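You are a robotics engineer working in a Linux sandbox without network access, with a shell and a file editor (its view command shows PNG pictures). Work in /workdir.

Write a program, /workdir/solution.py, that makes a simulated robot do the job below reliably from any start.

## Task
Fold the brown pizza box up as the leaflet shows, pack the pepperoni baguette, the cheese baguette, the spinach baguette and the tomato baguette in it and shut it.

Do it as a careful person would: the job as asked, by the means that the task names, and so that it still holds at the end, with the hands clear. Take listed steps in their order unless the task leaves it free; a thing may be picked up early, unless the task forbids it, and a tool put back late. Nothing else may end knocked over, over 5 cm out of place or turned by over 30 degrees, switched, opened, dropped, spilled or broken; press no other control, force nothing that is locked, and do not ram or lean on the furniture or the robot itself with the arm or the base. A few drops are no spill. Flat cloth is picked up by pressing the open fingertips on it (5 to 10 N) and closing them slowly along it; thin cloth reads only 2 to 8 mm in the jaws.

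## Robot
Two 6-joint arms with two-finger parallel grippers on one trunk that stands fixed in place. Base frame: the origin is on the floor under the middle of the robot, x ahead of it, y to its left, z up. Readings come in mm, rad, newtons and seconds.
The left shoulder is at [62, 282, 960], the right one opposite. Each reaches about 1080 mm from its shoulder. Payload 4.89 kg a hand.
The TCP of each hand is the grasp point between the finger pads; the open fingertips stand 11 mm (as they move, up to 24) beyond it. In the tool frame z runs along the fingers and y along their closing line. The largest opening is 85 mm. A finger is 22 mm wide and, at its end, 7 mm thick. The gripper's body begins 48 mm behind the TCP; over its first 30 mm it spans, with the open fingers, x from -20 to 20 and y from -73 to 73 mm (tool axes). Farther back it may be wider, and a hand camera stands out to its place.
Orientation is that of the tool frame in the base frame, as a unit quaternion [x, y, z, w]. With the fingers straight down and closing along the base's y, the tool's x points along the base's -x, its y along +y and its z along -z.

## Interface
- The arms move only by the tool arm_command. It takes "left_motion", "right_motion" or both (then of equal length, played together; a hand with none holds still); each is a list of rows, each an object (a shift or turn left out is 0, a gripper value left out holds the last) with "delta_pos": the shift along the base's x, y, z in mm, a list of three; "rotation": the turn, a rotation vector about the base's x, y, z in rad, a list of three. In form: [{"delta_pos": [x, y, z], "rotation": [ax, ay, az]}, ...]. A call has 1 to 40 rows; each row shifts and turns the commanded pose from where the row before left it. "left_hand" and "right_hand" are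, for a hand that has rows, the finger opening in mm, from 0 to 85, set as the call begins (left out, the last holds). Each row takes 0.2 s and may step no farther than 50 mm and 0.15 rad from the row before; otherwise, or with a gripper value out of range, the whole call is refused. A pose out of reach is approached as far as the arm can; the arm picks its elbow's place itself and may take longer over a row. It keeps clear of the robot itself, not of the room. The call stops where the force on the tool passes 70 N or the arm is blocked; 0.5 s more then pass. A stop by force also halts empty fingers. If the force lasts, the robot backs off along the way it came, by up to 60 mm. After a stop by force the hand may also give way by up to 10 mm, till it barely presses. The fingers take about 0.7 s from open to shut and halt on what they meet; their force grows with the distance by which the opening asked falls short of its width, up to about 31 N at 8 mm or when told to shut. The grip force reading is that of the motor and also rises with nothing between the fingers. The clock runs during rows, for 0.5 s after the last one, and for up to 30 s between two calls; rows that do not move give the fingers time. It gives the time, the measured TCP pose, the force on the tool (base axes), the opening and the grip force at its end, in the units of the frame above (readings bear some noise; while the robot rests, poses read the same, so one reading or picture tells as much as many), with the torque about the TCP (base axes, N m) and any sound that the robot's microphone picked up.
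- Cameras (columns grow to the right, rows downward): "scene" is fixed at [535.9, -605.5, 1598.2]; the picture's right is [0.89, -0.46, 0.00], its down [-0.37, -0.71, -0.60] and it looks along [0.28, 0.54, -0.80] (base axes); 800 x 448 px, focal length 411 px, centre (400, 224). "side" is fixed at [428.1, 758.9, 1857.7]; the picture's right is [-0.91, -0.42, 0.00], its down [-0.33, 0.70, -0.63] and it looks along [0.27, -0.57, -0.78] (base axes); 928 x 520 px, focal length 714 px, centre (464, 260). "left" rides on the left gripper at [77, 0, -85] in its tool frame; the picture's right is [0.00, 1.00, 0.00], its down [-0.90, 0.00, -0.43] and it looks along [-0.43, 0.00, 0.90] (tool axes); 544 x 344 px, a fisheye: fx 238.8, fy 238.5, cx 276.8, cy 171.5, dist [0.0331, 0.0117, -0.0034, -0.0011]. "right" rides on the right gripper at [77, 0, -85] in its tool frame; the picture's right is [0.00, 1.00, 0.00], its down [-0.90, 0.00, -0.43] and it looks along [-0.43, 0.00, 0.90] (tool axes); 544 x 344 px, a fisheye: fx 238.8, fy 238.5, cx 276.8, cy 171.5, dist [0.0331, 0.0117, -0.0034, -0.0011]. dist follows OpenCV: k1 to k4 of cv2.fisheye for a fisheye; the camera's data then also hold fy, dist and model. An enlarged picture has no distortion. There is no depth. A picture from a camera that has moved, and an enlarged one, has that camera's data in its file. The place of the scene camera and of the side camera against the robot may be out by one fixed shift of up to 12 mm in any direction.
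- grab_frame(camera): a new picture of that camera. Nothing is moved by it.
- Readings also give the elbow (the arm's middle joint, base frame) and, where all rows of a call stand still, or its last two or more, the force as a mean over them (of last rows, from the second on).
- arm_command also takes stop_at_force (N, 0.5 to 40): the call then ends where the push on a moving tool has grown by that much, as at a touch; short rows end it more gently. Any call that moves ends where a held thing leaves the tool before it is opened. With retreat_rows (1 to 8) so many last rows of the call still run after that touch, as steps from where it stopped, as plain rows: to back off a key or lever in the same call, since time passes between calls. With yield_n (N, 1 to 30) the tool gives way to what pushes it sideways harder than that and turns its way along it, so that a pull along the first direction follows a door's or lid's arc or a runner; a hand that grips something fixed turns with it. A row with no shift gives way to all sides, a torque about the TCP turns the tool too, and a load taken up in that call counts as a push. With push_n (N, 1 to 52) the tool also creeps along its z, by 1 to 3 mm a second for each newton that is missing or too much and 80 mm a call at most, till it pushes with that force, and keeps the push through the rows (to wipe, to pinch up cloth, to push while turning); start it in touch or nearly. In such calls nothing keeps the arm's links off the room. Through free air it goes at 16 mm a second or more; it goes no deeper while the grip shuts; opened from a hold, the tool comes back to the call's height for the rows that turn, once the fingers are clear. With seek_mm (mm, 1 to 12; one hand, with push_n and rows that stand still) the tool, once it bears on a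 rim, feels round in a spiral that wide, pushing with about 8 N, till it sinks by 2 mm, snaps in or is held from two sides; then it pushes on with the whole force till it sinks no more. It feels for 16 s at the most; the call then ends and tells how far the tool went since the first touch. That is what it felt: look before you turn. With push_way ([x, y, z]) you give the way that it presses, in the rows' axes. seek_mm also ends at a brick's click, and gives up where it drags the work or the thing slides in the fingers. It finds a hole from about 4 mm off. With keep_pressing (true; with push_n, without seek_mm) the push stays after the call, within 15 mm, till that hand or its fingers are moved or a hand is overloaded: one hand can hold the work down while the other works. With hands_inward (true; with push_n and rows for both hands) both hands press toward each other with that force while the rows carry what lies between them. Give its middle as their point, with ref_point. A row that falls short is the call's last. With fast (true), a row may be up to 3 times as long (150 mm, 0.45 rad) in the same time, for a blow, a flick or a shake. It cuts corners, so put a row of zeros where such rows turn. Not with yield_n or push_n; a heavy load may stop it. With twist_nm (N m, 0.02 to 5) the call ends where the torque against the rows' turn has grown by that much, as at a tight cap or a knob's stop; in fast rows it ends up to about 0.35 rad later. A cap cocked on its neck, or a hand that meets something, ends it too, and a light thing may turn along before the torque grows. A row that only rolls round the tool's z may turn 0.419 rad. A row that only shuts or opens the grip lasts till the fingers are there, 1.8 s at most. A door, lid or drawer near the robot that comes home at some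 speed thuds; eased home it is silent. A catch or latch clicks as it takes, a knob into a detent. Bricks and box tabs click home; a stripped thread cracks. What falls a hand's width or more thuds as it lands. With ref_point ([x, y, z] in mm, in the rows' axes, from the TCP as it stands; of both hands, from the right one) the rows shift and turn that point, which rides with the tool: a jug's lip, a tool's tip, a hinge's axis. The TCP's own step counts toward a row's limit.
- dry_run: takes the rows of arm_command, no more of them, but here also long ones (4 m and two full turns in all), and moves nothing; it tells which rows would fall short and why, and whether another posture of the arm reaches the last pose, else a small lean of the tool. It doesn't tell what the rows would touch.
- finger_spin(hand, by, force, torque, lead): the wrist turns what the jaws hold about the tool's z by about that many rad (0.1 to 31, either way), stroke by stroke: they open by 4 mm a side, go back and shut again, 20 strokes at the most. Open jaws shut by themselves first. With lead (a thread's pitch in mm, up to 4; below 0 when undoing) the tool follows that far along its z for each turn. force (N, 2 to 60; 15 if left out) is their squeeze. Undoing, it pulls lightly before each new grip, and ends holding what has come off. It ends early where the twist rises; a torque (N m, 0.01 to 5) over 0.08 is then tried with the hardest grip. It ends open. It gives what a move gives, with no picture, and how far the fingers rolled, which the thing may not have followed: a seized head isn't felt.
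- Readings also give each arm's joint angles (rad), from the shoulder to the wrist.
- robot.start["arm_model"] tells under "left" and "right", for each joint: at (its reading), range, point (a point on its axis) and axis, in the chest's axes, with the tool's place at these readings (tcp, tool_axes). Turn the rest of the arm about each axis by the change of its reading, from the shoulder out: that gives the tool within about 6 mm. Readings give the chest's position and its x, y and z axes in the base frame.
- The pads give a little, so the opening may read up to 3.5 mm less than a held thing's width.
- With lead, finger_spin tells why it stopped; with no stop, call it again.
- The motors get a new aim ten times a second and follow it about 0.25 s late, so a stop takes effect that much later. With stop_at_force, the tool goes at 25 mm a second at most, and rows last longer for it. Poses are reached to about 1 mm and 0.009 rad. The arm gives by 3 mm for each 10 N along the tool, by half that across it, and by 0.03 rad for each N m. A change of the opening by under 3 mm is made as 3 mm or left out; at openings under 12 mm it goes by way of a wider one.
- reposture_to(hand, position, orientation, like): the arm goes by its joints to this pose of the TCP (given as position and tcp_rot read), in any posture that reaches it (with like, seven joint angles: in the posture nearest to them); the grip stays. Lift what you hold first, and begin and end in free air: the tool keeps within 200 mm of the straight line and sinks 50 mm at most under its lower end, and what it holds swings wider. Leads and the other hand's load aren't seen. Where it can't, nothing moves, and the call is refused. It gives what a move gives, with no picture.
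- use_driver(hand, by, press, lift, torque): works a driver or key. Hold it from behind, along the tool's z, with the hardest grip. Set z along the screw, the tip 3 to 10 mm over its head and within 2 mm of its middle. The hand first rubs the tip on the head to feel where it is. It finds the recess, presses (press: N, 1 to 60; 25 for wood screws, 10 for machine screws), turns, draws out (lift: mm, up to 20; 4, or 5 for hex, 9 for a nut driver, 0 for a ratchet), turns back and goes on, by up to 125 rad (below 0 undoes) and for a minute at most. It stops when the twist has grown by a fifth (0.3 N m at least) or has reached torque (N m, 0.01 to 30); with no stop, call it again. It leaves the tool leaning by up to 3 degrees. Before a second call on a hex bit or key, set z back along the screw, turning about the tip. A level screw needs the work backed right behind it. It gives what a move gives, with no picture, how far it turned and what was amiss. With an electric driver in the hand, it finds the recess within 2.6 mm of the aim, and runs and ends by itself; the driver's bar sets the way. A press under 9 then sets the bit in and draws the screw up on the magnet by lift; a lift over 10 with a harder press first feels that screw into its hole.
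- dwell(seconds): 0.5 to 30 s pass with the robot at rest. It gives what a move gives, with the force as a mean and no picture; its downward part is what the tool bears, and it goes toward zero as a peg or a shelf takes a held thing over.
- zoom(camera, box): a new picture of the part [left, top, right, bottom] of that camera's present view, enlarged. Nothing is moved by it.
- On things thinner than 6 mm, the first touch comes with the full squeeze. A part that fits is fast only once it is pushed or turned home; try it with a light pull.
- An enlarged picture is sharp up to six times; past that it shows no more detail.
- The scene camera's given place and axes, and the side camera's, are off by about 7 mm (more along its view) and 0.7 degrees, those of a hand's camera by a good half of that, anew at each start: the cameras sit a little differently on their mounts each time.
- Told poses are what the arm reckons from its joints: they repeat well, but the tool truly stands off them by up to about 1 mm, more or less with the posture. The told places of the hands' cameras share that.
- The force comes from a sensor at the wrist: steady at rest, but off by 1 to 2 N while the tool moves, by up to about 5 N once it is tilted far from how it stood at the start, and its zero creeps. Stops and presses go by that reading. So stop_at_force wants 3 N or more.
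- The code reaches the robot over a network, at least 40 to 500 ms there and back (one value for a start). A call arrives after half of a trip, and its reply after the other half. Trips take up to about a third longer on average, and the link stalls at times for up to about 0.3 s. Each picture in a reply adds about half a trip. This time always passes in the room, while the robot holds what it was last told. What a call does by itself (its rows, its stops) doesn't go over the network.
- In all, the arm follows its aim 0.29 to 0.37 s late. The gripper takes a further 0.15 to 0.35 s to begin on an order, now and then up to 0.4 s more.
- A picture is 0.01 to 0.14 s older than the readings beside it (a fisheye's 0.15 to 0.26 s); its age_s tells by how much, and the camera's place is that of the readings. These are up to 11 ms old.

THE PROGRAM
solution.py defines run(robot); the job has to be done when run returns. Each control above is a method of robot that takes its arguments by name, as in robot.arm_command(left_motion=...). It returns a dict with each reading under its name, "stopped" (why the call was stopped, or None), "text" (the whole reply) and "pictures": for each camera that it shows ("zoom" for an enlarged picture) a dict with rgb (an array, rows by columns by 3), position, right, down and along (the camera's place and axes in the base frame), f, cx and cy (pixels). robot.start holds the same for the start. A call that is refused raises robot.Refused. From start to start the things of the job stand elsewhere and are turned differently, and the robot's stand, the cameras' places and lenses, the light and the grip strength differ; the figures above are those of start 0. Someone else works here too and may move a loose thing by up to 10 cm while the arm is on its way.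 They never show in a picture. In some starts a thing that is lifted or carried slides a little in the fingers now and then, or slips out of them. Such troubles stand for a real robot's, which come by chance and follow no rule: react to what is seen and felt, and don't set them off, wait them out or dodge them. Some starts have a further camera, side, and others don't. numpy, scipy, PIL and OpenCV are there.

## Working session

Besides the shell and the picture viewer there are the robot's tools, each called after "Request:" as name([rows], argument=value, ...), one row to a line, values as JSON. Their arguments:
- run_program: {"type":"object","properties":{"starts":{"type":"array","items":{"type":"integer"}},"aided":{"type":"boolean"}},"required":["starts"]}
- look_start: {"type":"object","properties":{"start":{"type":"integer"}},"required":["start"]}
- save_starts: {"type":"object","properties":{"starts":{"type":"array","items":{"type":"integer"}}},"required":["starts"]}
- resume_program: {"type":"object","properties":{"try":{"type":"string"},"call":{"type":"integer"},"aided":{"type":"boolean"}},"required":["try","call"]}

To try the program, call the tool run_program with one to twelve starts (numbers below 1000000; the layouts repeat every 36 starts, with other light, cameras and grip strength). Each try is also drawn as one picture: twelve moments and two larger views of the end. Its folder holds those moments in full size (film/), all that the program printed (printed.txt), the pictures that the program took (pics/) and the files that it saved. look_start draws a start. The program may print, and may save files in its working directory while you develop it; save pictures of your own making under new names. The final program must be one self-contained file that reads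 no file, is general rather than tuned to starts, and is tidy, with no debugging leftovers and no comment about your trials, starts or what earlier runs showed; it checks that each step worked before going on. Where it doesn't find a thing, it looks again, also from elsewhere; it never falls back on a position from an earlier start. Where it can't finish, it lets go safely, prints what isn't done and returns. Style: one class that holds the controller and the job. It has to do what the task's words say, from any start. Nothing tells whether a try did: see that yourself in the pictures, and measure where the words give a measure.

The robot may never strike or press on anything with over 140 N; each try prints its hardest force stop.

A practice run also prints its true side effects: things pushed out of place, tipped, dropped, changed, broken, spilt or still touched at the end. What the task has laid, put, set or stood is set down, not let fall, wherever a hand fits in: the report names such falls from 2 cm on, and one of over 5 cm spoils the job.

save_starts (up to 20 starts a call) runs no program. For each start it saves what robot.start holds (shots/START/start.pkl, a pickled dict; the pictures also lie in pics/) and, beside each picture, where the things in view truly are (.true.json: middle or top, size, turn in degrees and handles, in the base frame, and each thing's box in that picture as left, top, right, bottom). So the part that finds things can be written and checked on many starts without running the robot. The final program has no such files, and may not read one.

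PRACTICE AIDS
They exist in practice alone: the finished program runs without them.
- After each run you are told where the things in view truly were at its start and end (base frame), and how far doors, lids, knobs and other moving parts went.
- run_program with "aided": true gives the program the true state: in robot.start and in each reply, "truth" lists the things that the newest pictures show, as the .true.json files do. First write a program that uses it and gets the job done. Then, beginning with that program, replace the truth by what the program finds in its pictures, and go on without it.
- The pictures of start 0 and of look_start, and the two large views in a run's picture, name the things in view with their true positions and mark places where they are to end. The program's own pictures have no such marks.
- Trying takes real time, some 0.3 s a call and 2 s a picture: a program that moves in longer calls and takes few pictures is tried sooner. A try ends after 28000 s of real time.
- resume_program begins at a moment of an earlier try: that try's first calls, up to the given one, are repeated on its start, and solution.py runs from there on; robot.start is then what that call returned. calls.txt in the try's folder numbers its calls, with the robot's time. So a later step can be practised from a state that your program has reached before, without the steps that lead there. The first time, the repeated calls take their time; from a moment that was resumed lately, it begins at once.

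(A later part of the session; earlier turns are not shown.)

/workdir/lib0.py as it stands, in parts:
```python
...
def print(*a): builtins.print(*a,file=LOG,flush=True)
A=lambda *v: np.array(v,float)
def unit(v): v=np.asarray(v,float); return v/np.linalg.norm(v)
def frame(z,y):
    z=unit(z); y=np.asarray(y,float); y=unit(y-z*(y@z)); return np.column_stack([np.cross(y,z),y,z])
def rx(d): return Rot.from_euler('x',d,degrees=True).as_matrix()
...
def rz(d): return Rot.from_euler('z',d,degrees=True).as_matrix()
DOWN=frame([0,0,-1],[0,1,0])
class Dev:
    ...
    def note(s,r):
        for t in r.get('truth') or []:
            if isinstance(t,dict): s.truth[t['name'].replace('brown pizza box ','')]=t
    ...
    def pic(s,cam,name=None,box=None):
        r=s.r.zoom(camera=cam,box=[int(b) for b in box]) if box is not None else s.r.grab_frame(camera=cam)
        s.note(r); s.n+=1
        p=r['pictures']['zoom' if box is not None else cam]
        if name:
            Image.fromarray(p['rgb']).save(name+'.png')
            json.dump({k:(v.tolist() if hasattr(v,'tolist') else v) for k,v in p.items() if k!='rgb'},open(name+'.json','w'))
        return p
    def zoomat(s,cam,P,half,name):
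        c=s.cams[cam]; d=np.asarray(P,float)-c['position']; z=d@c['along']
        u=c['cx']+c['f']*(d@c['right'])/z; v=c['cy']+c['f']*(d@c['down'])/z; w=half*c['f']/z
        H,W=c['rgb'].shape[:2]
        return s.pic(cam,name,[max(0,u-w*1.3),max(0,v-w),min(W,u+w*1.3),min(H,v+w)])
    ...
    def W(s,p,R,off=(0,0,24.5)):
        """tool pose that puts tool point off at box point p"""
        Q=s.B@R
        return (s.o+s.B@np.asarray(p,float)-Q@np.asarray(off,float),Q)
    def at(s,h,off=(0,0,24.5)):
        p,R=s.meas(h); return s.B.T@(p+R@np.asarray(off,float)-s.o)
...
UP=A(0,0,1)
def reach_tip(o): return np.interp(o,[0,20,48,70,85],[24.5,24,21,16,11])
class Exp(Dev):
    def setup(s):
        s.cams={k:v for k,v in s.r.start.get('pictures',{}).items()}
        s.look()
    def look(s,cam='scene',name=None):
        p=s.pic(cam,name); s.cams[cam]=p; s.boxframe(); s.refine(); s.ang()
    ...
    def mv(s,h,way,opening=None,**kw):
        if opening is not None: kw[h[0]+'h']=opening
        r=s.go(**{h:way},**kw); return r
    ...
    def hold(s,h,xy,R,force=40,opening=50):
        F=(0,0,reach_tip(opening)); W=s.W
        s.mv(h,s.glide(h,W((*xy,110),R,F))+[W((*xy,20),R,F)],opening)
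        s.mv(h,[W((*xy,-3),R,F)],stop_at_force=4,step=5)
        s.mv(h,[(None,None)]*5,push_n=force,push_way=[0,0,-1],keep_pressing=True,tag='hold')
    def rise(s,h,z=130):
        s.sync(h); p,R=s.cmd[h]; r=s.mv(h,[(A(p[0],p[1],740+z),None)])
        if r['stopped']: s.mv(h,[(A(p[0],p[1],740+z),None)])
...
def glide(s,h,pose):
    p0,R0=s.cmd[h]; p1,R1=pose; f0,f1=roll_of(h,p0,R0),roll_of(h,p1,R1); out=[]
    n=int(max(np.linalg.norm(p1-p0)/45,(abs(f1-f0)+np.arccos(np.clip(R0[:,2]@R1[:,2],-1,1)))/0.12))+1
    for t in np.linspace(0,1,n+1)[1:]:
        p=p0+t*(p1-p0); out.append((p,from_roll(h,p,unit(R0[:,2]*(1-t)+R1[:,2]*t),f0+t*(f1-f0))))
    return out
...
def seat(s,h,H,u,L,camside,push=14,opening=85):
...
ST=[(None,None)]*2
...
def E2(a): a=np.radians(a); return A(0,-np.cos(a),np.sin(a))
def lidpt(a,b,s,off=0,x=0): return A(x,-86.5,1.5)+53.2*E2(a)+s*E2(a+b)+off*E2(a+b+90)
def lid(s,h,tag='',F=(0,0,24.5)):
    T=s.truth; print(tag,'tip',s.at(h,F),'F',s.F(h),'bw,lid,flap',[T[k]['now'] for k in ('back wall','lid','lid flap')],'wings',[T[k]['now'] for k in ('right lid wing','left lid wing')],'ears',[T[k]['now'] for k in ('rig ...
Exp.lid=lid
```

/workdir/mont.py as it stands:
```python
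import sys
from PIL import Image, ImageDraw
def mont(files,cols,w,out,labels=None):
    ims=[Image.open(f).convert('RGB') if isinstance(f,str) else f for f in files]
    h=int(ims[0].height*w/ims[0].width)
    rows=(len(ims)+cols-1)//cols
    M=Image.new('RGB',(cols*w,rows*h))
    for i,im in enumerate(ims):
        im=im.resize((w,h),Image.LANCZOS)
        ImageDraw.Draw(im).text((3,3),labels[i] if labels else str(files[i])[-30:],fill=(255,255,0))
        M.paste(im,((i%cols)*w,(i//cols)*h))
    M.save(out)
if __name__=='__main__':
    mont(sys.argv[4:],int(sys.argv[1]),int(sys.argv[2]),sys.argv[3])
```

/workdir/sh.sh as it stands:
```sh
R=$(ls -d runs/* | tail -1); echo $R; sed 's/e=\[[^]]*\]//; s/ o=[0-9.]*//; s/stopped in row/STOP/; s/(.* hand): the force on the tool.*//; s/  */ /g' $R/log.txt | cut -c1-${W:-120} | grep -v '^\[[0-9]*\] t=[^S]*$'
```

Request:
resume_program(try="031_start14", call=186, aided=true)

```text
start 14: the program ran to its end; ended at 510 s after 12 calls; force stops 0; side effects: snack box is still touched; picture: runs/033_start14/film.png
truly, at the start (base frame, mm): brown pizza box middle [713.0, -110.0, 741.0], turned 172.0 degrees; pepperoni baguette middle [664.0, 251.0, 757.0], turned -108.0 degrees; brown pizza box inside top [713.0, -112.0, 743.0], turned 172.0 degrees; cheese baguette middle [739.0, 224.0, 757.0], turned -113.0 degrees; spinach baguette middle [814.0, 196.0, 757.0], turned -109.0 degrees; tomato baguette middle [889.0, 168.0, 757.0], turned -111.0 degrees; brown pizza box right back ear middle [553.0, -201.0, 741.0], turned to 0.0 degrees (shut 90.0, open 0.0); brown pizza box right side middle [569.0, -89.0, 741.0], turned to 0.0 degrees (shut 90.0, open 0.0); brown pizza box right lid wing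 middle [547.0, -313.0, 741.0], turned to 0.0 degrees (shut 90.0, open 0.0); brown pizza box back wall middle [697.0, -223.0, 741.0], turned to -0.0 degrees (shut 90.0, open 0.0); brown pizza box right front ear middle [586.0, 22.0, 741.0], turned to -0.0 degrees (shut 90.0, open 0.0); brown pizza box lid middle [681.0, -329.0, 741.0], turned to 0.0 degrees (shut 90.0, open 0.0); baguette board middle [777.0, 210.0, 744.0], turned -110.0 degrees; brown pizza box front wall middle [730.0, 2.0, 741.0], turned to -0.0 degrees (shut 90.0, open 0.0); brown pizza box inner wall middle [738.0, 60.0, 741.0], turned to -0.0 degrees (shut 90.0, open 0.0); brown pizza box wall top middle [734.0, 31.0, 741.0], turned to -0.0 degrees (shut 90.0, open 0.0)
truly, at the end (base frame, mm): brown pizza box middle [722.0, -112.0, 741.0], turned 173.0 degrees; pepperoni baguette middle [664.0, 251.0, 757.0], turned -108.0 degrees; brown pizza box inside top [721.0, -114.0, 743.0], turned 173.0 degrees; cheese baguette middle [739.0, 224.0, 757.0], turned -113.0 degrees; spinach baguette middle [814.0, 196.0, 757.0], turned -109.0 degrees; tomato baguette middle [889.0, 168.0, 757.0], turned -111.0 degrees; brown pizza box inner wall middle [732.0, -33.0, 770.0], turned to 98.7 degrees (shut 90.0, open 0.0); brown pizza box front wall middle [733.0, -26.0, 768.0], turned to 89.5 degrees (shut 90.0, open 0.0); brown pizza box wall top middle [732.0, -29.0, 795.0], turned to 80.4 degrees (shut 90.0, open 0.0); brown pizza box left front ear middle [822.0, -41.0, 769.0], turned to 89.9 degrees (shut 90.0, open 0.0); brown pizza box right front ear middle [643.0, -18.0, 769.0], turned to 89.6 degrees (shut 90.0, open 0.0); brown pizza box left side middle [840.0, -127.0, 768.0], turned to 88.6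 degrees (shut 90.0, open 0.0); brown pizza box right side middle [603.0, -97.0, 768.0], turned to 88.8 degrees (shut 90.0, open 0.0); brown pizza box back wall middle [707.0, -225.0, 743.0], turned to 4.0 degrees (shut 90.0, open 0.0); brown pizza box left back ear middle [800.0, -211.0, 769.0], turned to 80.4 degrees (shut 90.0, open 0.0); brown pizza box right back ear middle [621.0, -187.0, 769.0], turned to 81.7 degrees (shut 90.0, open 0.0)
truly, parts that move: brown pizza box right back ear turns from 90 (shut) to 0 (open) degrees: 0 at the start, 0 to 81.7 on the way, 81.7 at the end; brown pizza box right side turns from 90 (shut) to 0 (open) degrees: 0 at the start, 0 to 88.8 on the way, 88.8 at the end; brown pizza box right lid wing turns from 90 (shut) to 0 (open) degrees: 0 at the start, 0 to 88.5 on the way, 88.4 at the end; brown pizza box back wall turns from 90 (shut) to 0 (open) degrees: -0 at the start, -0 to 24.2 on the way, 4 at the end; brown pizza box right front ear turns from 90 (shut) to 0 (open) degrees: -0 at the start, -0 to 89.6 on the way, 89.6 at the end; brown pizza box lid turns from 90 (shut) to 0 (open) degrees: 0 at the start, 0 to 42.7 on the way, 12.5 at the end; brown pizza box front wall turns from 90 (shut) to 0 (open) degrees: -0 at the start, -0 to 89.5 on the way, 89.5 at the end; brown pizza box inner wall turns from 90 (shut) to 0 (open) degrees: -0 at the start, -0 to 98.7 on the way, 98.7 at the end
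```

```bash
cd /workdir; W=220 sh sh.sh; tail -3 runs/033_start14/calls.txt
```

```text
runs/033_start14
 ang iw=99 fw=90 wt=80 ls=89 rs=89 bw=0 lbe=80 rbe=82 l=6 llw=89 [721, -112, 741, 173]
 ang iw=99 fw=90 wt=80 ls=89 rs=89 bw=0 lbe=80 rbe=82 l=6 llw=89 [721, -112, 741, 173]
seat tip [ -0.3 -294.1 5.9] F [-0.7 0.3 0. ] bw,lid,flap [0.5, 5.9, 102.4] wings [88.5, 88.8] ears [81.6, 80.3] [0. 0.1 1. ] []
10 tip [ 0.2 -279. 69.6] F [-0.8 0.1 -0.4] bw,lid,flap [8.9, 17.3, 102.4] wings [88.5, 88.8] ears [81.6, 80.3] [0. 0.1 1. ] []
20 tip [ 0.1 -262. 102.4] F [-0.3 -0.1 -1.2] bw,lid,flap [14.4, 23.1, 102.4] wings [88.5, 88.8] ears [81.6, 80.3] [0. 0.1 1. ] []
45 tip [ 0.4 -198.2 168.4] F [-1. -0.2 -1.3] bw,lid,flap [24.2, 42.7, 102.4] wings [88.5, 88.8] ears [81.6, 80.3] [0. 0.1 1. ] []
70 tip [ 0. -114.5 200. ] F [-0.5 0. -0.4] bw,lid,flap [4.0, 12.5, 102.4] wings [88.4, 88.8] ears [81.7, 80.4] [0. 0.1 1. ] []
88 tip [ 0.3 -48.4 199. ] F [-0.3 -0. -0.6] bw,lid,flap [4.0, 12.5, 102.4] wings [88.4, 88.8] ears [81.7, 80.4] [0. 0.1 1. ] []
22 tip [ -0.3 -32.4 192.6] F [-0.1 0.4 -0.3] bw,lid,flap [4.0, 12.5, 102.4] wings [88.4, 88.8] ears [81.7, 80.4] [0. 0.1 1. ] []
28 tip [ 0.2 -18.1 187.1] F [-0.2 -0.2 -0.5] bw,lid,flap [4.0, 12.5, 102.4] wings [88.4, 88.8] ears [81.7, 80.4] [0. 0.1 1. ] []
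196 505.7 s arm_command
197 509.4 s dwell
198 509.7 s zoom
```

```bash
cd /workdir
cat > e12.py <<'E'
def run(robot):
    d=Exp(robot); d.setup(); W=d.W; d.look('side')
    u=A(0,-1,0); R0=frame([0,0,-1],np.cross([0,0,-1],[-1,0,0])); F=(0,42.5*np.sign(R0[:,1]@u),11); R=rx(45)@R0
    d.mv('right',[W((0,-325,150),R,F),W((0,-325,25),R,F),W((0,-285,25),R,F)]+ST); d.lid('right','seat',F)
    def Q(a,b): Rr=rx(np.interp(a+b,[60,110],[45,20]))@R0; return W(lidpt(a,b,164.8)+22*Rr[:,2],Rr,F)
    for a0,a1 in ((8,25),(25,38)):
        d.mv('right',[Q(a,1.7*a) for a in np.linspace(a0,a1,8)]+ST); d.lid('right',a1,F)
    d.note(robot.dwell(seconds=4))
    d.mv('right',[Q(a,1.7*a) for a in np.linspace(38,14,8)]+[W((0,-350,70),R,F)]); d.lid('right','rel',F)
    R=rx(40)@rz(90)@DOWN
    d.mv('right',d.glide('right',W((0,-330,70),R))+[W(lidpt(20,33,70,-14),R)],0); d.lid('right','under')
    def P(a,b,s,off=-10): return W(lidpt(a,b,s,off),R)
    for a0,a1 in ((25,50),(50,70),(70,90)):
        d.mv('right',[P(a,36,60) for a in np.linspace(a0,a1,8)]+ST); d.lid('right',a1)
    d.note(robot.dwell(seconds=3)); d.zoomat('side',d.o+d.B@A(0,0,70),170,'f0')
E
cat lib0.py e12.py > solution.py
```

```text
(no output)
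```

Request:
resume_program(try="033_start14", call=197, aided=true)

```text
start 14: the program ran to its end; ended at 547 s after 13 calls; force stops 0; side effects: snack box is still touched; snack box lid is still touched; picture: runs/034_start14/film.png
truly, at the start (base frame, mm): brown pizza box middle [713.0, -110.0, 741.0], turned 172.0 degrees; pepperoni baguette middle [664.0, 251.0, 757.0], turned -108.0 degrees; brown pizza box inside top [713.0, -112.0, 743.0], turned 172.0 degrees; cheese baguette middle [739.0, 224.0, 757.0], turned -113.0 degrees; spinach baguette middle [814.0, 196.0, 757.0], turned -109.0 degrees; tomato baguette middle [889.0, 168.0, 757.0], turned -111.0 degrees; brown pizza box right back ear middle [553.0, -201.0, 741.0], turned to 0.0 degrees (shut 90.0, open 0.0); brown pizza box right side middle [569.0, -89.0, 741.0], turned to 0.0 degrees (shut 90.0, open 0.0); brown pizza box right lid wing middle [547.0, -313.0, 741.0], turned to 0.0 degrees (shut 90.0, open 0.0); brown pizza box back wall middle [697.0, -223.0, 741.0], turned to -0.0 degrees (shut 90.0, open 0.0); brown pizza box right front ear middle [586.0, 22.0, 741.0], turned to -0.0 degrees (shut 90.0, open 0.0); brown pizza box lid middle [681.0, -329.0, 741.0], turned to 0.0 degrees (shut 90.0, open 0.0); baguette board middle [777.0, 210.0, 744.0], turned -110.0 degrees; brown pizza box front wall middle [730.0, 2.0, 741.0], turned to -0.0 degrees (shut 90.0, open 0.0); brown pizza box inner wall middle [738.0, 60.0, 741.0], turned to -0.0 degrees (shut 90.0, open 0.0); brown pizza box wall top middle [734.0, 31.0, 741.0], turned to -0.0 degrees (shut 90.0, open 0.0)
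truly, at the end (base frame, mm): brown pizza box middle [722.0, -112.0, 741.0], turned 173.0 degrees; pepperoni baguette middle [664.0, 251.0, 757.0], turned -108.0 degrees; brown pizza box inside top [722.0, -114.0, 743.0], turned 173.0 degrees; cheese baguette middle [739.0, 224.0, 757.0], turned -113.0 degrees; spinach baguette middle [814.0, 196.0, 757.0], turned -109.0 degrees; tomato baguette middle [889.0, 168.0, 757.0], turned -111.0 degrees; brown pizza box lid middle [714.0, -173.0, 844.0], turned to 79.3 degrees (shut 90.0, open 0.0); brown pizza box inner wall middle [732.0, -33.0, 770.0], turned to 98.7 degrees (shut 90.0, open 0.0); brown pizza box front wall middle [733.0, -26.0, 768.0], turned to 89.5 degrees (shut 90.0, open 0.0); brown pizza box wall top middle [732.0, -29.0, 795.0], turned to 80.4 degrees (shut 90.0, open 0.0); brown pizza box lid flap middle [723.0, -106.0, 885.0], turned to 102.0 degrees (shut 90.0, open 0.0); brown pizza box back wall middle [709.0, -213.0, 763.0], turned to 53.9 degrees (shut 90.0, open 0.0); brown pizza box right lid wing middle [607.0, -142.0, 832.0], turned to 101.5 degrees (shut 90.0, open 0.0); brown pizza box left lid wing middle [826.0, -170.0, 832.0], turned to 101.6 degrees (shut 90.0, open 0.0); brown pizza box left side middle [841.0, -127.0, 768.0], turned to 88.6 degrees (shut 90.0, open 0.0); brown pizza box right side middle [603.0, -97.0, 768.0], turned to 88.7 degrees (shut 90.0, open 0.0)
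truly, parts that move: brown pizza box right back ear turns from 90 (shut) to 0 (open) degrees: 0 at the start, 0 to 88 on the way, 81.7 at the end; brown pizza box right side turns from 90 (shut) to 0 (open) degrees: 0 at the start, 0 to 88.8 on the way, 88.7 at the end; brown pizza box right lid wing turns from 90 (shut) to 0 (open) degrees: 0 at the start, 0 to 101.5 on the way, 101.5 at the end; brown pizza box back wall turns from 90 (shut) to 0 (open) degrees: -0 at the start, -0 to 53.9 on the way, 53.9 at the end; brown pizza box right front ear turns from 90 (shut) to 0 (open) degrees: -0 at the start, -0 to -0 on the way, -0 at the end; brown pizza box lid turns from 90 (shut) to 0 (open) degrees: 0 at the start, 0 to 82.6 on the way, 79.3 at the end; brown pizza box front wall turns from 90 (shut) to 0 (open) degrees: -0 at the start, -0 to 89.5 on the way, 89.5 at the end; brown pizza box inner wall turns from 90 (shut) to 0 (open) degrees: -0 at the start, -0 to 98.7 on the way, 98.7 at the end
```

```bash
cd /workdir; W=220 sh sh.sh; tail -3 runs/034_start14/calls.txt; python3 mont.py 1 600 v/m.png runs/034_start14/f0.png
```

```text
runs/034_start14
 ang iw=99 fw=90 wt=80 ls=89 rs=89 bw=4 lbe=80 rbe=82 l=12 llw=89 [722, -112, 741, 173]
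 ang iw=99 fw=90 wt=80 ls=89 rs=89 bw=4 lbe=80 rbe=82 l=12 llw=89 [722, -112, 741, 173]
seat tip [ 0.1 -285.2 25. ] F [-0.9 0.4 0.2] bw,lid,flap [4.0, 12.5, 102.1] wings [88.4, 88.8] ears [81.7, 80.4] [0.4 0.1 1. ] []
25 tip [ -0.3 -182.9 159.5] F [-1.2 -0.6 -0.7] bw,lid,flap [23.5, 47.5, 102.1] wings [88.4, 88.8] ears [81.7, 80.4] [0.4 0.1 1. ] []
38 tip [ -0.5 -83.4 175.2] F [-0.9 -2. 1.7] bw,lid,flap [26.2, 82.5, 102.1] wings [88.4, 88.8] ears [87.7, 88.0] [0.4 0.1 1. ] []
rel tip [ 0.4 -348.6 70.2] F [-1. 1.1 -0.1] bw,lid,flap [9.4, 41.5, 102.0] wings [88.4, 88.8] ears [81.7, 80.4] [0.4 0.1 1. ] []
under tip [ -0.2 -189.4 66.3] F [-0.9 0.7 -0.1] bw,lid,flap [10.8, 45.8, 102.0] wings [88.4, 88.7] ears [81.7, 80.4] [0.4 0.1 1. ] []
50 tip [ -0.9 -135. 101.1] F [-0.3 -0.6 -0.5] bw,lid,flap [22.4, 74.2, 102.0] wings [88.4, 88.7] ears [81.7, 80.4] [0.4 0.1 1. ] []
70 tip [ -0.1 -101.1 113.5] F [-2.9 -8.5 3.2] bw,lid,flap [34.4, 78.7, 102.0] wings [89.6, 89.7] ears [81.7, 80.4] [0.4 0.1 1. ] []
90 tip [ -0.1 -59.6 109.1] F [-1. -1.9 0.6] bw,lid,flap [53.9, 79.3, 102.0] wings [101.5, 101.6] ears [81.7, 80.4] [0.4 0.1 1. ] []
208 542.8 s arm_command
209 546.6 s dwell
210 546.8 s zoom
```

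View /workdir/v/m.png

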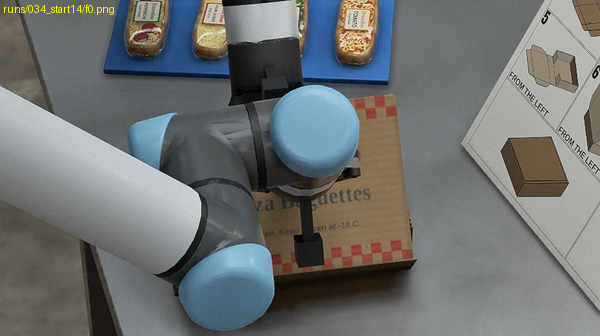

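```bash
cd /workdir; cat > e12.py <<'E'
def run(robot):
    d=Exp(robot); d.setup(); W=d.W; d.look('side')
    R=rx(40)@rz(90)@DOWN; RL=rx(-35)@rz(90)@DOWN
    d.mv('right',[W((0,-160,110),R),W((0,-260,110),R)]); d.lid('right','rel')
    d.rise('left',120); d.mv('left',[W((0,110,120),RL),W((0,110,25),RL),W((0,99,20),RL)],0); d.lid('left','backstop')
    R0=frame([0,0,-1],np.cross([0,0,-1],[-1,0,0])); F=(0,-42.5*np.sign(R0[1,1]),11)
    def P(a,lean): return W(A(0,-86.5,1.5)+42*E2(a)-1.5*E2(a+90),rx(lean)@R0,F)
    d.mv('right',d.glide('right',W((0,-230,60),rx(60)@R0,F))+[W((0,-150,12),rx(60)@R0,F)],85); d.lid('right','pre',F)
    for a0,a1 in ((25,60),(60,90)):
        d.mv('right',[P(a,60) for a in np.linspace(a0,a1,8)]+ST); d.lid('right',a1,F)
    for l in (50,40,30,22,16,12,9):
        d.mv('right',[P(90,l)]+ST,turn=0.05); d.lid('right',l,F)
    d.zoomat('side',d.o+d.B@A(0,0,40),170,'f0')
E
cat lib0.py e12.py > solution.py
```

```text
(no output)
```

Request:
resume_program(try="034_start14", call=209, aided=true)

```text
start 14: the program ran to its end; ended at 579 s after 17 calls; force stops 0; side effects: snack box front is still touched; snack box lid is still touched; picture: runs/035_start14/film.png
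truly, at the start (base frame, mm): brown pizza box middle [713.0, -110.0, 741.0], turned 172.0 degrees; pepperoni baguette middle [664.0, 251.0, 757.0], turned -108.0 degrees; brown pizza box inside top [713.0, -112.0, 743.0], turned 172.0 degrees; cheese baguette middle [739.0, 224.0, 757.0], turned -113.0 degrees; spinach baguette middle [814.0, 196.0, 757.0], turned -109.0 degrees; tomato baguette middle [889.0, 168.0, 757.0], turned -111.0 degrees; brown pizza box right back ear middle [553.0, -201.0, 741.0], turned to 0.0 degrees (shut 90.0, open 0.0); brown pizza box right side middle [569.0, -89.0, 741.0], turned to 0.0 degrees (shut 90.0, open 0.0); brown pizza box right lid wing middle [547.0, -313.0, 741.0], turned to 0.0 degrees (shut 90.0, open 0.0); brown pizza box back wall middle [697.0, -223.0, 741.0], turned to -0.0 degrees (shut 90.0, open 0.0); brown pizza box right front ear middle [586.0, 22.0, 741.0], turned to -0.0 degrees (shut 90.0, open 0.0); brown pizza box lid middle [681.0, -329.0, 741.0], turned to 0.0 degrees (shut 90.0, open 0.0); baguette board middle [777.0, 210.0, 744.0], turned -110.0 degrees; brown pizza box front wall middle [730.0, 2.0, 741.0], turned to -0.0 degrees (shut 90.0, open 0.0); brown pizza box inner wall middle [738.0, 60.0, 741.0], turned to -0.0 degrees (shut 90.0, open 0.0); brown pizza box wall top middle [734.0, 31.0, 741.0], turned to -0.0 degrees (shut 90.0, open 0.0)
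truly, at the end (base frame, mm): brown pizza box middle [723.0, -108.0, 741.0], turned 173.0 degrees; pepperoni baguette middle [664.0, 251.0, 757.0], turned -108.0 degrees; brown pizza box inside top [723.0, -110.0, 743.0], turned 173.0 degrees; cheese baguette middle [739.0, 224.0, 757.0], turned -113.0 degrees; spinach baguette middle [814.0, 196.0, 757.0], turned -109.0 degrees; tomato baguette middle [889.0, 168.0, 757.0], turned -111.0 degrees; brown pizza box front wall middle [733.0, -22.0, 768.0], turned to 90.4 degrees (shut 90.0, open 0.0); brown pizza box wall top middle [733.0, -26.0, 795.0], turned to 80.5 degrees (shut 90.0, open 0.0); brown pizza box inner wall middle [732.0, -30.0, 770.0], turned to 98.7 degrees (shut 90.0, open 0.0); brown pizza box lid flap middle [732.0, -34.0, 787.0], turned to 102.0 degrees (shut 90.0, open 0.0); brown pizza box lid middle [722.0, -112.0, 802.0], turned to 83.3 degrees (shut 90.0, open 0.0); brown pizza box back wall middle [713.0, -194.0, 768.0], turned to 91.6 degrees (shut 90.0, open 0.0); brown pizza box left back ear middle [811.0, -183.0, 767.0], turned to 132.4 degrees (shut 90.0, open 0.0); brown pizza box right back ear middle [619.0, -160.0, 767.0], turned to 132.3 degrees (shut 90.0, open 0.0); brown pizza box left lid wing middle [816.0, -119.0, 799.0], turned to 172.0 degrees (shut 90.0, open 0.0); brown pizza box right lid wing middle [630.0, -97.0, 799.0], turned to 172.0 degrees (shut 90.0, open 0.0)
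truly, parts that move: brown pizza box right back ear turns from 90 (shut) to 0 (open) degrees: 0 at the start, 0 to 172 on the way, 132.3 at the end; brown pizza box right side turns from 90 (shut) to 0 (open) degrees: 0 at the start, 0 to 88.8 on the way, 88.7 at the end; brown pizza box right lid wing turns from 90 (shut) to 0 (open) degrees: 0 at the start, 0 to 172 on the way, 172 at the end; brown pizza box back wall turns from 90 (shut) to 0 (open) degrees: -0 at the start, -0 to 91.6 on the way, 91.6 at the end; brown pizza box right front ear turns from 90 (shut) to 0 (open) degrees: -0 at the start, -0 to -0 on the way, -0 at the end; brown pizza box lid turns from 90 (shut) to 0 (open) degrees: 0 at the start, 0 to 83.3 on the way, 83.3 at the end; brown pizza box front wall turns from 90 (shut) to 0 (open) degrees: -0 at the start, -0 to 90.5 on the way, 90.4 at the end; brown pizza box inner wall turns from 90 (shut) to 0 (open) degrees: -0 at the start, -0 to 98.7 on the way, 98.7 at the end
```

```bash
cd /workdir; W=220 sh sh.sh; tail -3 runs/035_start14/calls.txt; python3 mont.py 1 600 v/m.png runs/035_start14/f0.png
```

```text
runs/035_start14
 ang l=79 iw=99 fw=90 wt=80 lf=102 bw=54 rlw=102 llw=102 ls=89 rs=89 [722, -112, 741, 173]
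 ang l=79 iw=99 fw=90 wt=80 lf=102 bw=54 rlw=102 llw=102 ls=89 rs=89 [722, -112, 741, 173]
rel tip [ -0.8 -258.5 109.1] F [-0.8 1. 0. ] bw,lid,flap [23.8, 43.4, 102.0] wings [101.5, 101.6] ears [94.5, 94.2] [0. 0. 1.] []
[4] t=551.7 l tip=[-0.6 22.1 50.4] F=[-1.8 0.4 -0.1] STOP 3 (left hand): the held thing left the tool; 
backstop tip [ 0.6 99.4 20.1] F [-1.5 0. 0.2] bw,lid,flap [23.8, 43.4, 102.0] wings [88.5, 88.8] ears [94.5, 94.2] [0. 0. 1.] []
pre tip [ 0.2 -148.8 10.7] F [-1.3 -0.9 1.9] bw,lid,flap [37.6, 75.4, 102.0] wings [88.5, 88.8] ears [94.4, 94.1] [-0.3 2. 1. ] []
60 tip [ 1.1 -109.6 37.4] F [-1.7 -7. 3. ] bw,lid,flap [55.9, 65.7, 102.0] wings [88.0, 88.2] ears [118.4, 117.7] [0.5 4.1 7. ] []
90 tip [ 1.1 -91.1 44.4] F [ -1.4 -10.9 4.9] bw,lid,flap [68.3, 58.2, 102.0] wings [88.0, 88.2] ears [140.2, 139.2] [ 0.4 5.1 10. ] []
50 tip [ 1.8 -93.5 46.4] F [ -1.4 -18. 8.9] bw,lid,flap [70.4, 57.3, 102.0] wings [88.2, 88.4] ears [148.3, 147.5] [1. 8.2 6. ] []
40 tip [ 0.7 -89.5 44.6] F [-1.9 -7.7 4.7] bw,lid,flap [85.6, 52.2, 102.0] wings [94.5, 94.3] ears [172.0, 172.0] [0.4 5.1 1. ] []
30 tip [ 1.7 -90.2 53.1] F [ -8.1 -12.1 25.4] bw,lid,flap [86.5, 51.3, 102.0] wings [94.5, 95.5] ears [172.0, 172.0] [0.4 5.1 1. ] []
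22 tip [ 0.4 -88.2 43.1] F [-1. -4.1 3.6] bw,lid,flap [91.2, 69.4, 102.0] wings [156.1, 156.1] ears [136.9, 136.9] [0.5 4.1 1. ] []
16 tip [ 1.1 -87.8 44. ] F [-0.6 -3.5 4. ] bw,lid,flap [91.6, 75.8, 102.0] wings [164.1, 164.1] ears [134.4, 134.4] [0.5 4.1 1. ] []
12 tip [ 0.3 -88.5 43.5] F [ 0.2 -2.7 4.1] bw,lid,flap [91.6, 80.9, 102.0] wings [169.6, 169.6] ears [132.9, 132.9] [0.5 4.1 1. ] []
9 tip [ 1.1 -87.7 44.6] F [ 0.5 -2.2 5.9] bw,lid,flap [91.6, 83.3, 102.0] wings [172.0, 172.0] ears [132.4, 132.4] [0.5 4.1 1. ] []
224 577.0 s arm_command
225 578.6 s arm_command
226 578.9 s zoom
```

View /workdir/v/m.png

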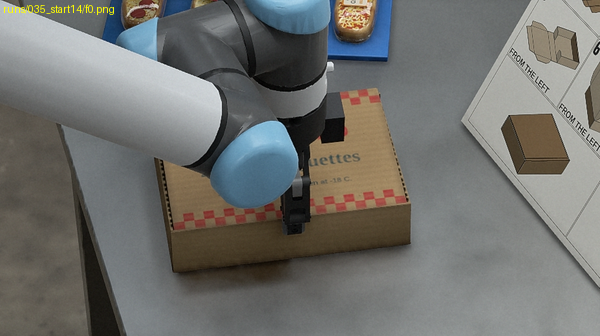

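```bash
cd /workdir
cat >> lib0.py <<'E'
EX=A(1,0,0)
def fr(z,x): z=unit(z); x=unit(x-z*(x@z)); return np.column_stack([x,np.cross(z,x),z])
E
cat > e13.py <<'E'
def run(robot):
    d=Exp(robot); d.setup(); W=d.W; d.look('side')
    d.rise('right',220); d.mv('right',d.glide('right',W((-60,-400,220),rz(90)@DOWN)))
    RL=rx(-35)@rz(90)@DOWN
    d.mv('left',d.glide('left',W((0,0,200),RL)))
    d.hold('left',(0,10),RL); d.look('scene'); d.pic('right')
    R,F,H0,pre=d.seat('right',(0,-86.5),(0,-1),259.1,(-1,0),push=9); dH=H0-A(0,-86.5,1.5)
    d.mv('right',[W(lidpt(0.55*b,b,205.9-pre)+dH,R,F) for b in np.linspace(0,11,8)]+ST); d.pic('right'); d.lid('right','s1a',F)
    d.mv('right',[W(lidpt(0.55*b,b,205.9-pre)+dH,R,F) for b in np.linspace(12,21,6)]+ST*4); d.lid('right','s1b',F)
    d.mv('right',[W((0,-365,120),R,F)]+ST); d.lid('right','rest',F)
    R0=fr(-UP,-EX); o=60; F=(0,-o/2*np.sign(R0[1,1]),reach_tip(o)); R=rx(35)@R0
    d.mv('right',[W((0,-352,60),R,F),W((0,-352,6),R,F),W((0,-333,6),R,F)]+ST,o); d.lid('right','seat',F)
    def Q(a,b,l): Rr=rx(l)@R0; return W(lidpt(a,b,205.9)+24*Rr[:,2],Rr,F)
    d.mv('right',[Q(0.5*b,b,35+b*0.8) for b in np.linspace(6,18,6)]+ST); d.lid('right','ramp',F)
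    def G(a,b,c=0,lap=26): t=a+b; return W(lidpt(a,b,163.3)+(42.6-lap)*E2(t+c),fr(-E2(t+c),-EX))
    d.mv('right',[G(13,22,3)]+ST*3,0); d.lid('right','pinch')
    for a0,a1 in ((16,40),(40,65),(65,91)):
        d.mv('right',[G(a,22) for a in np.linspace(a0,a1,7)]+ST); d.lid('right',a1)
    d.note(robot.dwell(seconds=6)); d.zoomat('side',d.o+d.B@A(0,-60,100),220,'f0')
    d.mv('right',[G(a,b) for a,b in zip(np.linspace(88,55,7),np.linspace(22,12,7))]+ST); d.lid('right','back')
    d.mv('right',ST*2,70); d.mv('right',[G(55,12,0,-30)]+ST); d.lid('right','free')
E
cat lib0.py e13.py > solution.py
```

```text
(no output)
```

Request:
resume_program(try="027_start14", call=109, aided=true)

```text
start 14: the program crashed; ended at 322 s after 16 calls; force stops 0; side effects: snack box is still touched; snack box flap is still touched; picture: runs/036_start14/film.png
truly, at the start (base frame, mm): brown pizza box middle [713.0, -110.0, 741.0], turned 172.0 degrees; pepperoni baguette middle [664.0, 251.0, 757.0], turned -108.0 degrees; brown pizza box inside top [713.0, -112.0, 743.0], turned 172.0 degrees; cheese baguette middle [739.0, 224.0, 757.0], turned -113.0 degrees; spinach baguette middle [814.0, 196.0, 757.0], turned -109.0 degrees; tomato baguette middle [889.0, 168.0, 757.0], turned -111.0 degrees; brown pizza box right back ear middle [553.0, -201.0, 741.0], turned to 0.0 degrees (shut 90.0, open 0.0); brown pizza box right side middle [569.0, -89.0, 741.0], turned to 0.0 degrees (shut 90.0, open 0.0); brown pizza box right lid wing middle [547.0, -313.0, 741.0], turned to 0.0 degrees (shut 90.0, open 0.0); brown pizza box back wall middle [697.0, -223.0, 741.0], turned to -0.0 degrees (shut 90.0, open 0.0); brown pizza box right front ear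 middle [586.0, 22.0, 741.0], turned to -0.0 degrees (shut 90.0, open 0.0); brown pizza box lid middle [681.0, -329.0, 741.0], turned to 0.0 degrees (shut 90.0, open 0.0); baguette board middle [777.0, 210.0, 744.0], turned -110.0 degrees; brown pizza box front wall middle [730.0, 2.0, 741.0], turned to -0.0 degrees (shut 90.0, open 0.0); brown pizza box inner wall middle [738.0, 60.0, 741.0], turned to -0.0 degrees (shut 90.0, open 0.0); brown pizza box wall top middle [734.0, 31.0, 741.0], turned to -0.0 degrees (shut 90.0, open 0.0)
truly, at the end (base frame, mm): brown pizza box middle [720.0, -112.0, 741.0], turned 172.0 degrees; pepperoni baguette middle [664.0, 251.0, 757.0], turned -108.0 degrees; brown pizza box inside top [719.0, -114.0, 743.0], turned 172.0 degrees; cheese baguette middle [739.0, 224.0, 757.0], turned -113.0 degrees; spinach baguette middle [814.0, 196.0, 757.0], turned -109.0 degrees; tomato baguette middle [889.0, 168.0, 757.0], turned -111.0 degrees; brown pizza box lid flap middle [678.0, -426.0, 800.0], turned to 4.1 degrees (shut 90.0, open 0.0); brown pizza box inner wall middle [730.0, -33.0, 770.0], turned to 98.7 degrees (shut 90.0, open 0.0); brown pizza box front wall middle [731.0, -26.0, 768.0], turned to 89.5 degrees (shut 90.0, open 0.0); brown pizza box wall top middle [731.0, -29.0, 795.0], turned to 80.4 degrees (shut 90.0, open 0.0); brown pizza box lid middle [691.0, -328.0, 769.0], turned to 11.0 degrees (shut 90.0, open 0.0); brown pizza box left front ear middle [820.0, -41.0, 769.0], turned to 89.6 degrees (shut 90.0, open 0.0); brown pizza box right front ear middle [641.0, -17.0, 769.0], turned to 89.6 degrees (shut 90.0, open 0.0); brown pizza box left side middle [838.0, -128.0, 768.0], turned to 88.8 degrees (shut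 90.0, open 0.0); brown pizza box right side middle [601.0, -96.0, 768.0], turned to 88.8 degrees (shut 90.0, open 0.0); brown pizza box back wall middle [705.0, -224.0, 744.0], turned to 5.2 degrees (shut 90.0, open 0.0)
truly, parts that move: brown pizza box right back ear turns from 90 (shut) to 0 (open) degrees: 0 at the start, 0 to 81.7 on the way, 81.7 at the end; brown pizza box right side turns from 90 (shut) to 0 (open) degrees: 0 at the start, 0 to 88.8 on the way, 88.8 at the end; brown pizza box right lid wing turns from 90 (shut) to 0 (open) degrees: 0 at the start, 0 to 0 on the way, 0 at the end; brown pizza box back wall turns from 90 (shut) to 0 (open) degrees: -0 at the start, -0 to 5.2 on the way, 5.2 at the end; brown pizza box right front ear turns from 90 (shut) to 0 (open) degrees: -0 at the start, -0 to 89.6 on the way, 89.6 at the end; brown pizza box lid turns from 90 (shut) to 0 (open) degrees: 0 at the start, 0 to 11 on the way, 11 at the end; brown pizza box front wall turns from 90 (shut) to 0 (open) degrees: -0 at the start, -0 to 89.5 on the way, 89.5 at the end; brown pizza box inner wall turns from 90 (shut) to 0 (open) degrees: -0 at the start, -0 to 98.7 on the way, 98.7 at the end
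Traceback (most recent call last):
  File "solution.py", line 198, in run
    d.mv('right',[W(lidpt(0.55*b,b,205.9-pre)+dH,R,F) for b in np.linspace(0,11,8)]+ST); d.pic('right'); d.lid('right','s1a',F)
                                                                                                         ~~~~~^^^^^^^^^^^^^^^^^
  File "solution.py", line 187, in lid
    T=s.truth; print(tag,'tip',s.at(h,F),'F',s.F(h),'bw,lid,flap',[T[k]['now'] for k in ('back wall','lid','lid flap')],'wings',[T[k]['now'] for k in ('right lid wing','left lid wing')],'ears',[T[k]['now'] for k in ('right back ear','left back ear')],s.B.T@(np.array(T['brown pizza box']['centre'])-s.o),[l[:60] for l in s.last['text'].split('\n') if 'heard' in l])
                                                                                                                                 ~^^^
KeyError: 'right lid wing'
```

```bash
cd /workdir; W=220 sh sh.sh; tail -1 runs/036_start14/calls.txt
```

```text
runs/036_start14
 ang rbe=82 lbe=80 wt=80 iw=99 fw=90 rs=89 ls=89 rfe=90 [719, -112, 741, 172]
 ang rbe=82 lbe=80 wt=80 iw=99 fw=90 rs=89 ls=89 rfe=90 [719, -112, 741, 172]
[3] t=287.0 r tip=[ -2.3 -51.5 54.8] F=[-1.1 0.6 -0.2] STOP 2 (right hand): the held thing left the tool;
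[8] t=305.6 l tip=[0.3 8.1 6.8] F=[-2. 0.8 1.6] STOP 5 
[9] hold t=308.1 l tip=[1.6 7.6 5.2] F=[-7.3 1.3 40.2] 
 ang rbe=82 lbe=80 wt=80 iw=99 fw=90 rs=89 ls=89 rfe=90 [719, -112, 741, 172]
[13] t=316.2 r tip=[ -1.2 -308.7 -10.9] F=[-0.7 1.2 1.5] STOP 6 
edge [ -0.5 -346.5 0. ] 3.9 0 12.8
125 321.4 s grab_frame
```

```bash
cd /workdir; python3 - <<'E'
s=open('lib0.py').read()
a=s.index("def lid(s,h"); b=s.index("Exp.lid=lid")
s=s[:a]+'''def lid(s,h,tag='',F=(0,0,24.5)):
    T=s.truth; live={t['name'].replace('brown pizza box ','') for t in s.last.get('truth') or [] if isinstance(t,dict)}
    g=lambda *ks:' '.join((f"{T[k]['now']:.1f}"+('' if k in live else '?')) if k in T else '-' for k in ks)
    print(tag,'tip',s.at(h,F),'F',s.F(h),'bw,lid,flap',g('back wall','lid','lid flap'),'wings',g('right lid wing','left lid wing'),'ears',g('right back ear','left back ear'),s.B.T@(np.array(T['brown pizza box']['centre'])-s.o),[l[:60] for l in s.last['text'].split('\\n') if 'heard' in l] or '')
'''+s[b:]
open('lib0.py','w').write(s)
s=open('e13.py').read()
s=s.replace("""    d.rise('right',220); d.mv('right',d.glide('right',W((-60,-400,220),rz(90)@DOWN)))
    RL=rx(-35)@rz(90)@DOWN
    d.mv('left',d.glide('left',W((0,0,200),RL)))
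    d.hold('left',(0,10),RL); d.look('scene'); d.pic('right')
""","    d.pic('right')\n")
open('e13b.py','w').write(s)
E
sed -n 108,120p runs/036_start14/calls.txt; cat lib0.py e13b.py > solution.py
```

```text
108 283.7 s arm_command
109 285.1 s arm_command
110 285.4 s grab_frame
111 285.8 s grab_frame
112 287.0 s arm_command
113 288.7 s arm_command
114 296.6 s arm_command
115 301.9 s arm_command
116 304.0 s arm_command
117 305.6 s arm_command
118 308.1 s arm_command
119 308.4 s grab_frame
120 308.7 s grab_frame
```

Request:
resume_program(try="036_start14", call=119, aided=true)

```text
start 14: the program ran to its end; ended at 357 s after 21 calls; force stops 0; side effects: snack box is still touched; picture: runs/037_start14/film.png
truly, at the start (base frame, mm): brown pizza box middle [713.0, -110.0, 741.0], turned 172.0 degrees; pepperoni baguette middle [664.0, 251.0, 757.0], turned -108.0 degrees; brown pizza box inside top [713.0, -112.0, 743.0], turned 172.0 degrees; cheese baguette middle [739.0, 224.0, 757.0], turned -113.0 degrees; spinach baguette middle [814.0, 196.0, 757.0], turned -109.0 degrees; tomato baguette middle [889.0, 168.0, 757.0], turned -111.0 degrees; brown pizza box right back ear middle [553.0, -201.0, 741.0], turned to 0.0 degrees (shut 90.0, open 0.0); brown pizza box right side middle [569.0, -89.0, 741.0], turned to 0.0 degrees (shut 90.0, open 0.0); brown pizza box right lid wing middle [547.0, -313.0, 741.0], turned to 0.0 degrees (shut 90.0, open 0.0); brown pizza box back wall middle [697.0, -223.0, 741.0], turned to -0.0 degrees (shut 90.0, open 0.0); brown pizza box right front ear middle [586.0, 22.0, 741.0], turned to -0.0 degrees (shut 90.0, open 0.0); brown pizza box lid middle [681.0, -329.0, 741.0], turned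 to 0.0 degrees (shut 90.0, open 0.0); baguette board middle [777.0, 210.0, 744.0], turned -110.0 degrees; brown pizza box front wall middle [730.0, 2.0, 741.0], turned to -0.0 degrees (shut 90.0, open 0.0); brown pizza box inner wall middle [738.0, 60.0, 741.0], turned to -0.0 degrees (shut 90.0, open 0.0); brown pizza box wall top middle [734.0, 31.0, 741.0], turned to -0.0 degrees (shut 90.0, open 0.0)
truly, at the end (base frame, mm): brown pizza box middle [720.0, -112.0, 741.0], turned 172.0 degrees; pepperoni baguette middle [664.0, 251.0, 757.0], turned -108.0 degrees; brown pizza box inside top [719.0, -114.0, 743.0], turned 172.0 degrees; cheese baguette middle [739.0, 224.0, 757.0], turned -113.0 degrees; spinach baguette middle [814.0, 196.0, 757.0], turned -109.0 degrees; tomato baguette middle [889.0, 168.0, 757.0], turned -111.0 degrees; brown pizza box inner wall middle [730.0, -33.0, 770.0], turned to 98.7 degrees (shut 90.0, open 0.0); brown pizza box front wall middle [731.0, -26.0, 768.0], turned to 89.6 degrees (shut 90.0, open 0.0); brown pizza box wall top middle [731.0, -29.0, 795.0], turned to 80.4 degrees (shut 90.0, open 0.0); brown pizza box lid flap middle [687.0, -355.0, 919.0], turned to -0.6 degrees (shut 90.0, open 0.0); brown pizza box right front ear middle [641.0, -17.0, 769.0], turned to 89.8 degrees (shut 90.0, open 0.0); brown pizza box left side middle [838.0, -128.0, 768.0], turned to 88.6 degrees (shut 90.0, open 0.0); brown pizza box right side middle [601.0, -96.0, 768.0], turned to 88.6 degrees (shut 90.0, open 0.0); brown pizza box back wall middle [705.0, -218.0, 759.0], turned to 40.2 degrees (shut 90.0, open 0.0); brown pizza box left back ear middle [798.0, -209.0, 769.0], turned to 84.8 degrees (shut 90.0, open 0.0); brown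 pizza box right back ear middle [619.0, -185.0, 769.0], turned to 84.8 degrees (shut 90.0, open 0.0)
truly, parts that move: brown pizza box right back ear turns from 90 (shut) to 0 (open) degrees: 0 at the start, 0 to 84.8 on the way, 84.8 at the end; brown pizza box right side turns from 90 (shut) to 0 (open) degrees: 0 at the start, 0 to 88.8 on the way, 88.6 at the end; brown pizza box right lid wing turns from 90 (shut) to 0 (open) degrees: 0 at the start, 0 to 0 on the way, 0 at the end; brown pizza box back wall turns from 90 (shut) to 0 (open) degrees: -0 at the start, -0 to 89.8 on the way, 40.2 at the end; brown pizza box right front ear turns from 90 (shut) to 0 (open) degrees: -0 at the start, -0 to 89.8 on the way, 89.8 at the end; brown pizza box lid turns from 90 (shut) to 0 (open) degrees: 0 at the start, 0 to 25.1 on the way, 12.1 at the end; brown pizza box front wall turns from 90 (shut) to 0 (open) degrees: -0 at the start, -0 to 89.6 on the way, 89.6 at the end; brown pizza box inner wall turns from 90 (shut) to 0 (open) degrees: -0 at the start, -0 to 98.7 on the way, 98.7 at the end
```

```bash
cd /workdir; W=220 sh sh.sh; tail -1 runs/037_start14/calls.txt; python3 mont.py 1 600 v/m.png runs/037_start14/f0.png
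```

```text
runs/037_start14
 ang iw=99 fw=90 wt=80 rfe=90 ls=89 rs=89 lbe=80 rbe=82 [719, -112, 741, 172]
 ang iw=99 fw=90 wt=80 rfe=90 ls=89 rs=89 lbe=80 rbe=82 [719, -112, 741, 172]
[5] t=317.1 r tip=[ 0.4 -308.1 -11.4] F=[-0.7 0.9 1.2] STOP 6 
edge [ -0. -346.7 -0. ] 4.1 0 10.5
s1a tip [ 0. -336.8 65.7] F [ 0.5 -9.5 1.2] bw,lid,flap 5.4 10.8 3.6 wings - - ears 81.7? 80.3 [-0.3 0.1 1. ] 
s1b tip [ 0.3 -312.4 120.2] F [-0.5 -5.2 1.6] bw,lid,flap 8.7 23.1 4.8 wings - - ears 81.7? 80.3? [0.7 0.2 1. ] 
rest tip [ -0.8 -364.9 119.8] F [-0.3 0.4 -0.3] bw,lid,flap -0.0 23.1? 0.8 wings - - ears 81.7? 80.3 [0.7 0.2 1. ] 
seat tip [ 0. -333.3 5.9] F [-1. -0.2 0.1] bw,lid,flap 0.0 6.2 0.8 wings - - ears 81.7? 80.3? [0.7 0.2 1. ] 
ramp tip [ -0.2 -304.1 87.8] F [-1.3 -0.2 -0.9] bw,lid,flap 9.6 17.3 1.1 wings - - ears 81.7? 80.3? [0.7 0.2 1. ] 
pinch tip [ -0.1 -285.4 117.9] F [ 0.4 -1.7 0.9] bw,lid,flap 12.7 22.4 2.7 wings - - ears 81.7? 80.3? [0.7 0.2 1. ] 
40 tip [ -0.2 -211.6 194.5] F [-0.9 0.6 -2.6] bw,lid,flap 37.6 25.1 -0.6 wings - - ears 81.7? 80.3? [0.7 0.2 1. ] 
65 tip [ -0.3 -118.4 230. ] F [ 2.8 -0.6 -2. ] bw,lid,flap 63.5 23.8 -0.3 wings - - ears 81.7? 80.3? [0.7 0.2 1. ] 
91 tip [ -0.4 -15.6 221.2] F [ 2.7 -1. -0.1] bw,lid,flap 89.7 23.4 0.2 wings - - ears 81.7? 80.3? [0.7 0.2 1. ] 
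back tip [ -0.1 -187.3 211.7] F [-1.7 0.1 1.3] bw,lid,flap 52.8 15.0 -0.7 wings - - ears 81.7? 80.3? [0.7 0.2 1. ] 
free tip [ -1. -209. 262.4] F [-0.5 0.8 -0.2] bw,lid,flap 40.2 12.1? -0.6 wings - - ears 81.7? 84.8 [0.7 0.2 1. ] 
140 357.4 s arm_command
```

```bash
cd /workdir; cat > e14.py <<'E'
def run(robot):
    d=Exp(robot); d.setup(); W=d.W; d.look('side')
    def LF(a,b): return lidpt(a,b,0),E2(a+b),E2(a+b+90)
    for sx in (-1,1):
        def K(a,b,phi,s=120,dd=34):
            o,es,en=LF(a,b); t=np.radians(phi); ed=sx*EX*np.cos(t)+en*np.sin(t)
            return W(o+sx*114.6*EX+s*es+dd*ed,fr(-es,-sx*ed))
        d.mv('right',d.glide('right',K(42,12,0,230))+[K(42,12,0)],60); d.pic('right'); d.lid('right','over')
        d.mv('right',[K(a,12,0) for a in (50,58)]+ST*2,7); d.lid('right','fork')
        for p0,p1 in ((10,50),(60,90),(100,118)):
            d.mv('right',[K(58,12,p) for p in np.linspace(p0,p1,6)]+ST); d.lid('right',p1)
        d.note(robot.dwell(seconds=3))
        d.mv('right',[K(58,12,p) for p in np.linspace(110,60,6)]+[K(50,12,60),K(42,12,60)]); d.mv('right',ST,30); d.mv('right',[K(42,12,60,230)]); d.pic('side'); d.lid('right','free')
        g=np.radians(35)
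        def S(a,b,x,s,op):
            o,es,en=LF(a,b); z=-(es*np.cos(g)+sx*EX*np.sin(g))
            return W(o+sx*x*EX+s*es+(op/2-1.5)*en,fr(z,-EX))
        d.mv('right',d.glide('right',S(36,12,190,230,70))+[S(36,12,190,125,70)],70); d.lid('right','beside')
        d.mv('right',[S(36,12,128,125,70),S(48,12,128,125,70),S(58,12,128,125,70)]+ST); d.lid('right','behind')
        d.mv('right',[S(58,12,150,125,70),S(58,12,150,125,33)]+ST,33); d.lid('right','set')
        for x in (120,100,76):
            d.mv('right',[S(58,12,x,122,33)]+ST,step=10); d.lid('right',x)
        d.mv('right',[S(58,12,76,122,23)]+ST*2,23); d.lid('right','squeeze')
        d.note(robot.dwell(seconds=7)); d.zoomat('side',d.o+d.B@A(0,-100,120),220,f'f{sx}')
        d.mv('right',[S(58,12,76,122,60)]+ST,60); d.mv('right',[S(58,12,100,122,60),S(42,12,100,122,60),S(42,12,160,230,60)]); d.pic('side'); d.lid('right','free')
        break
E
cat lib0.py e14.py > solution.py
```

```text
(no output)
```

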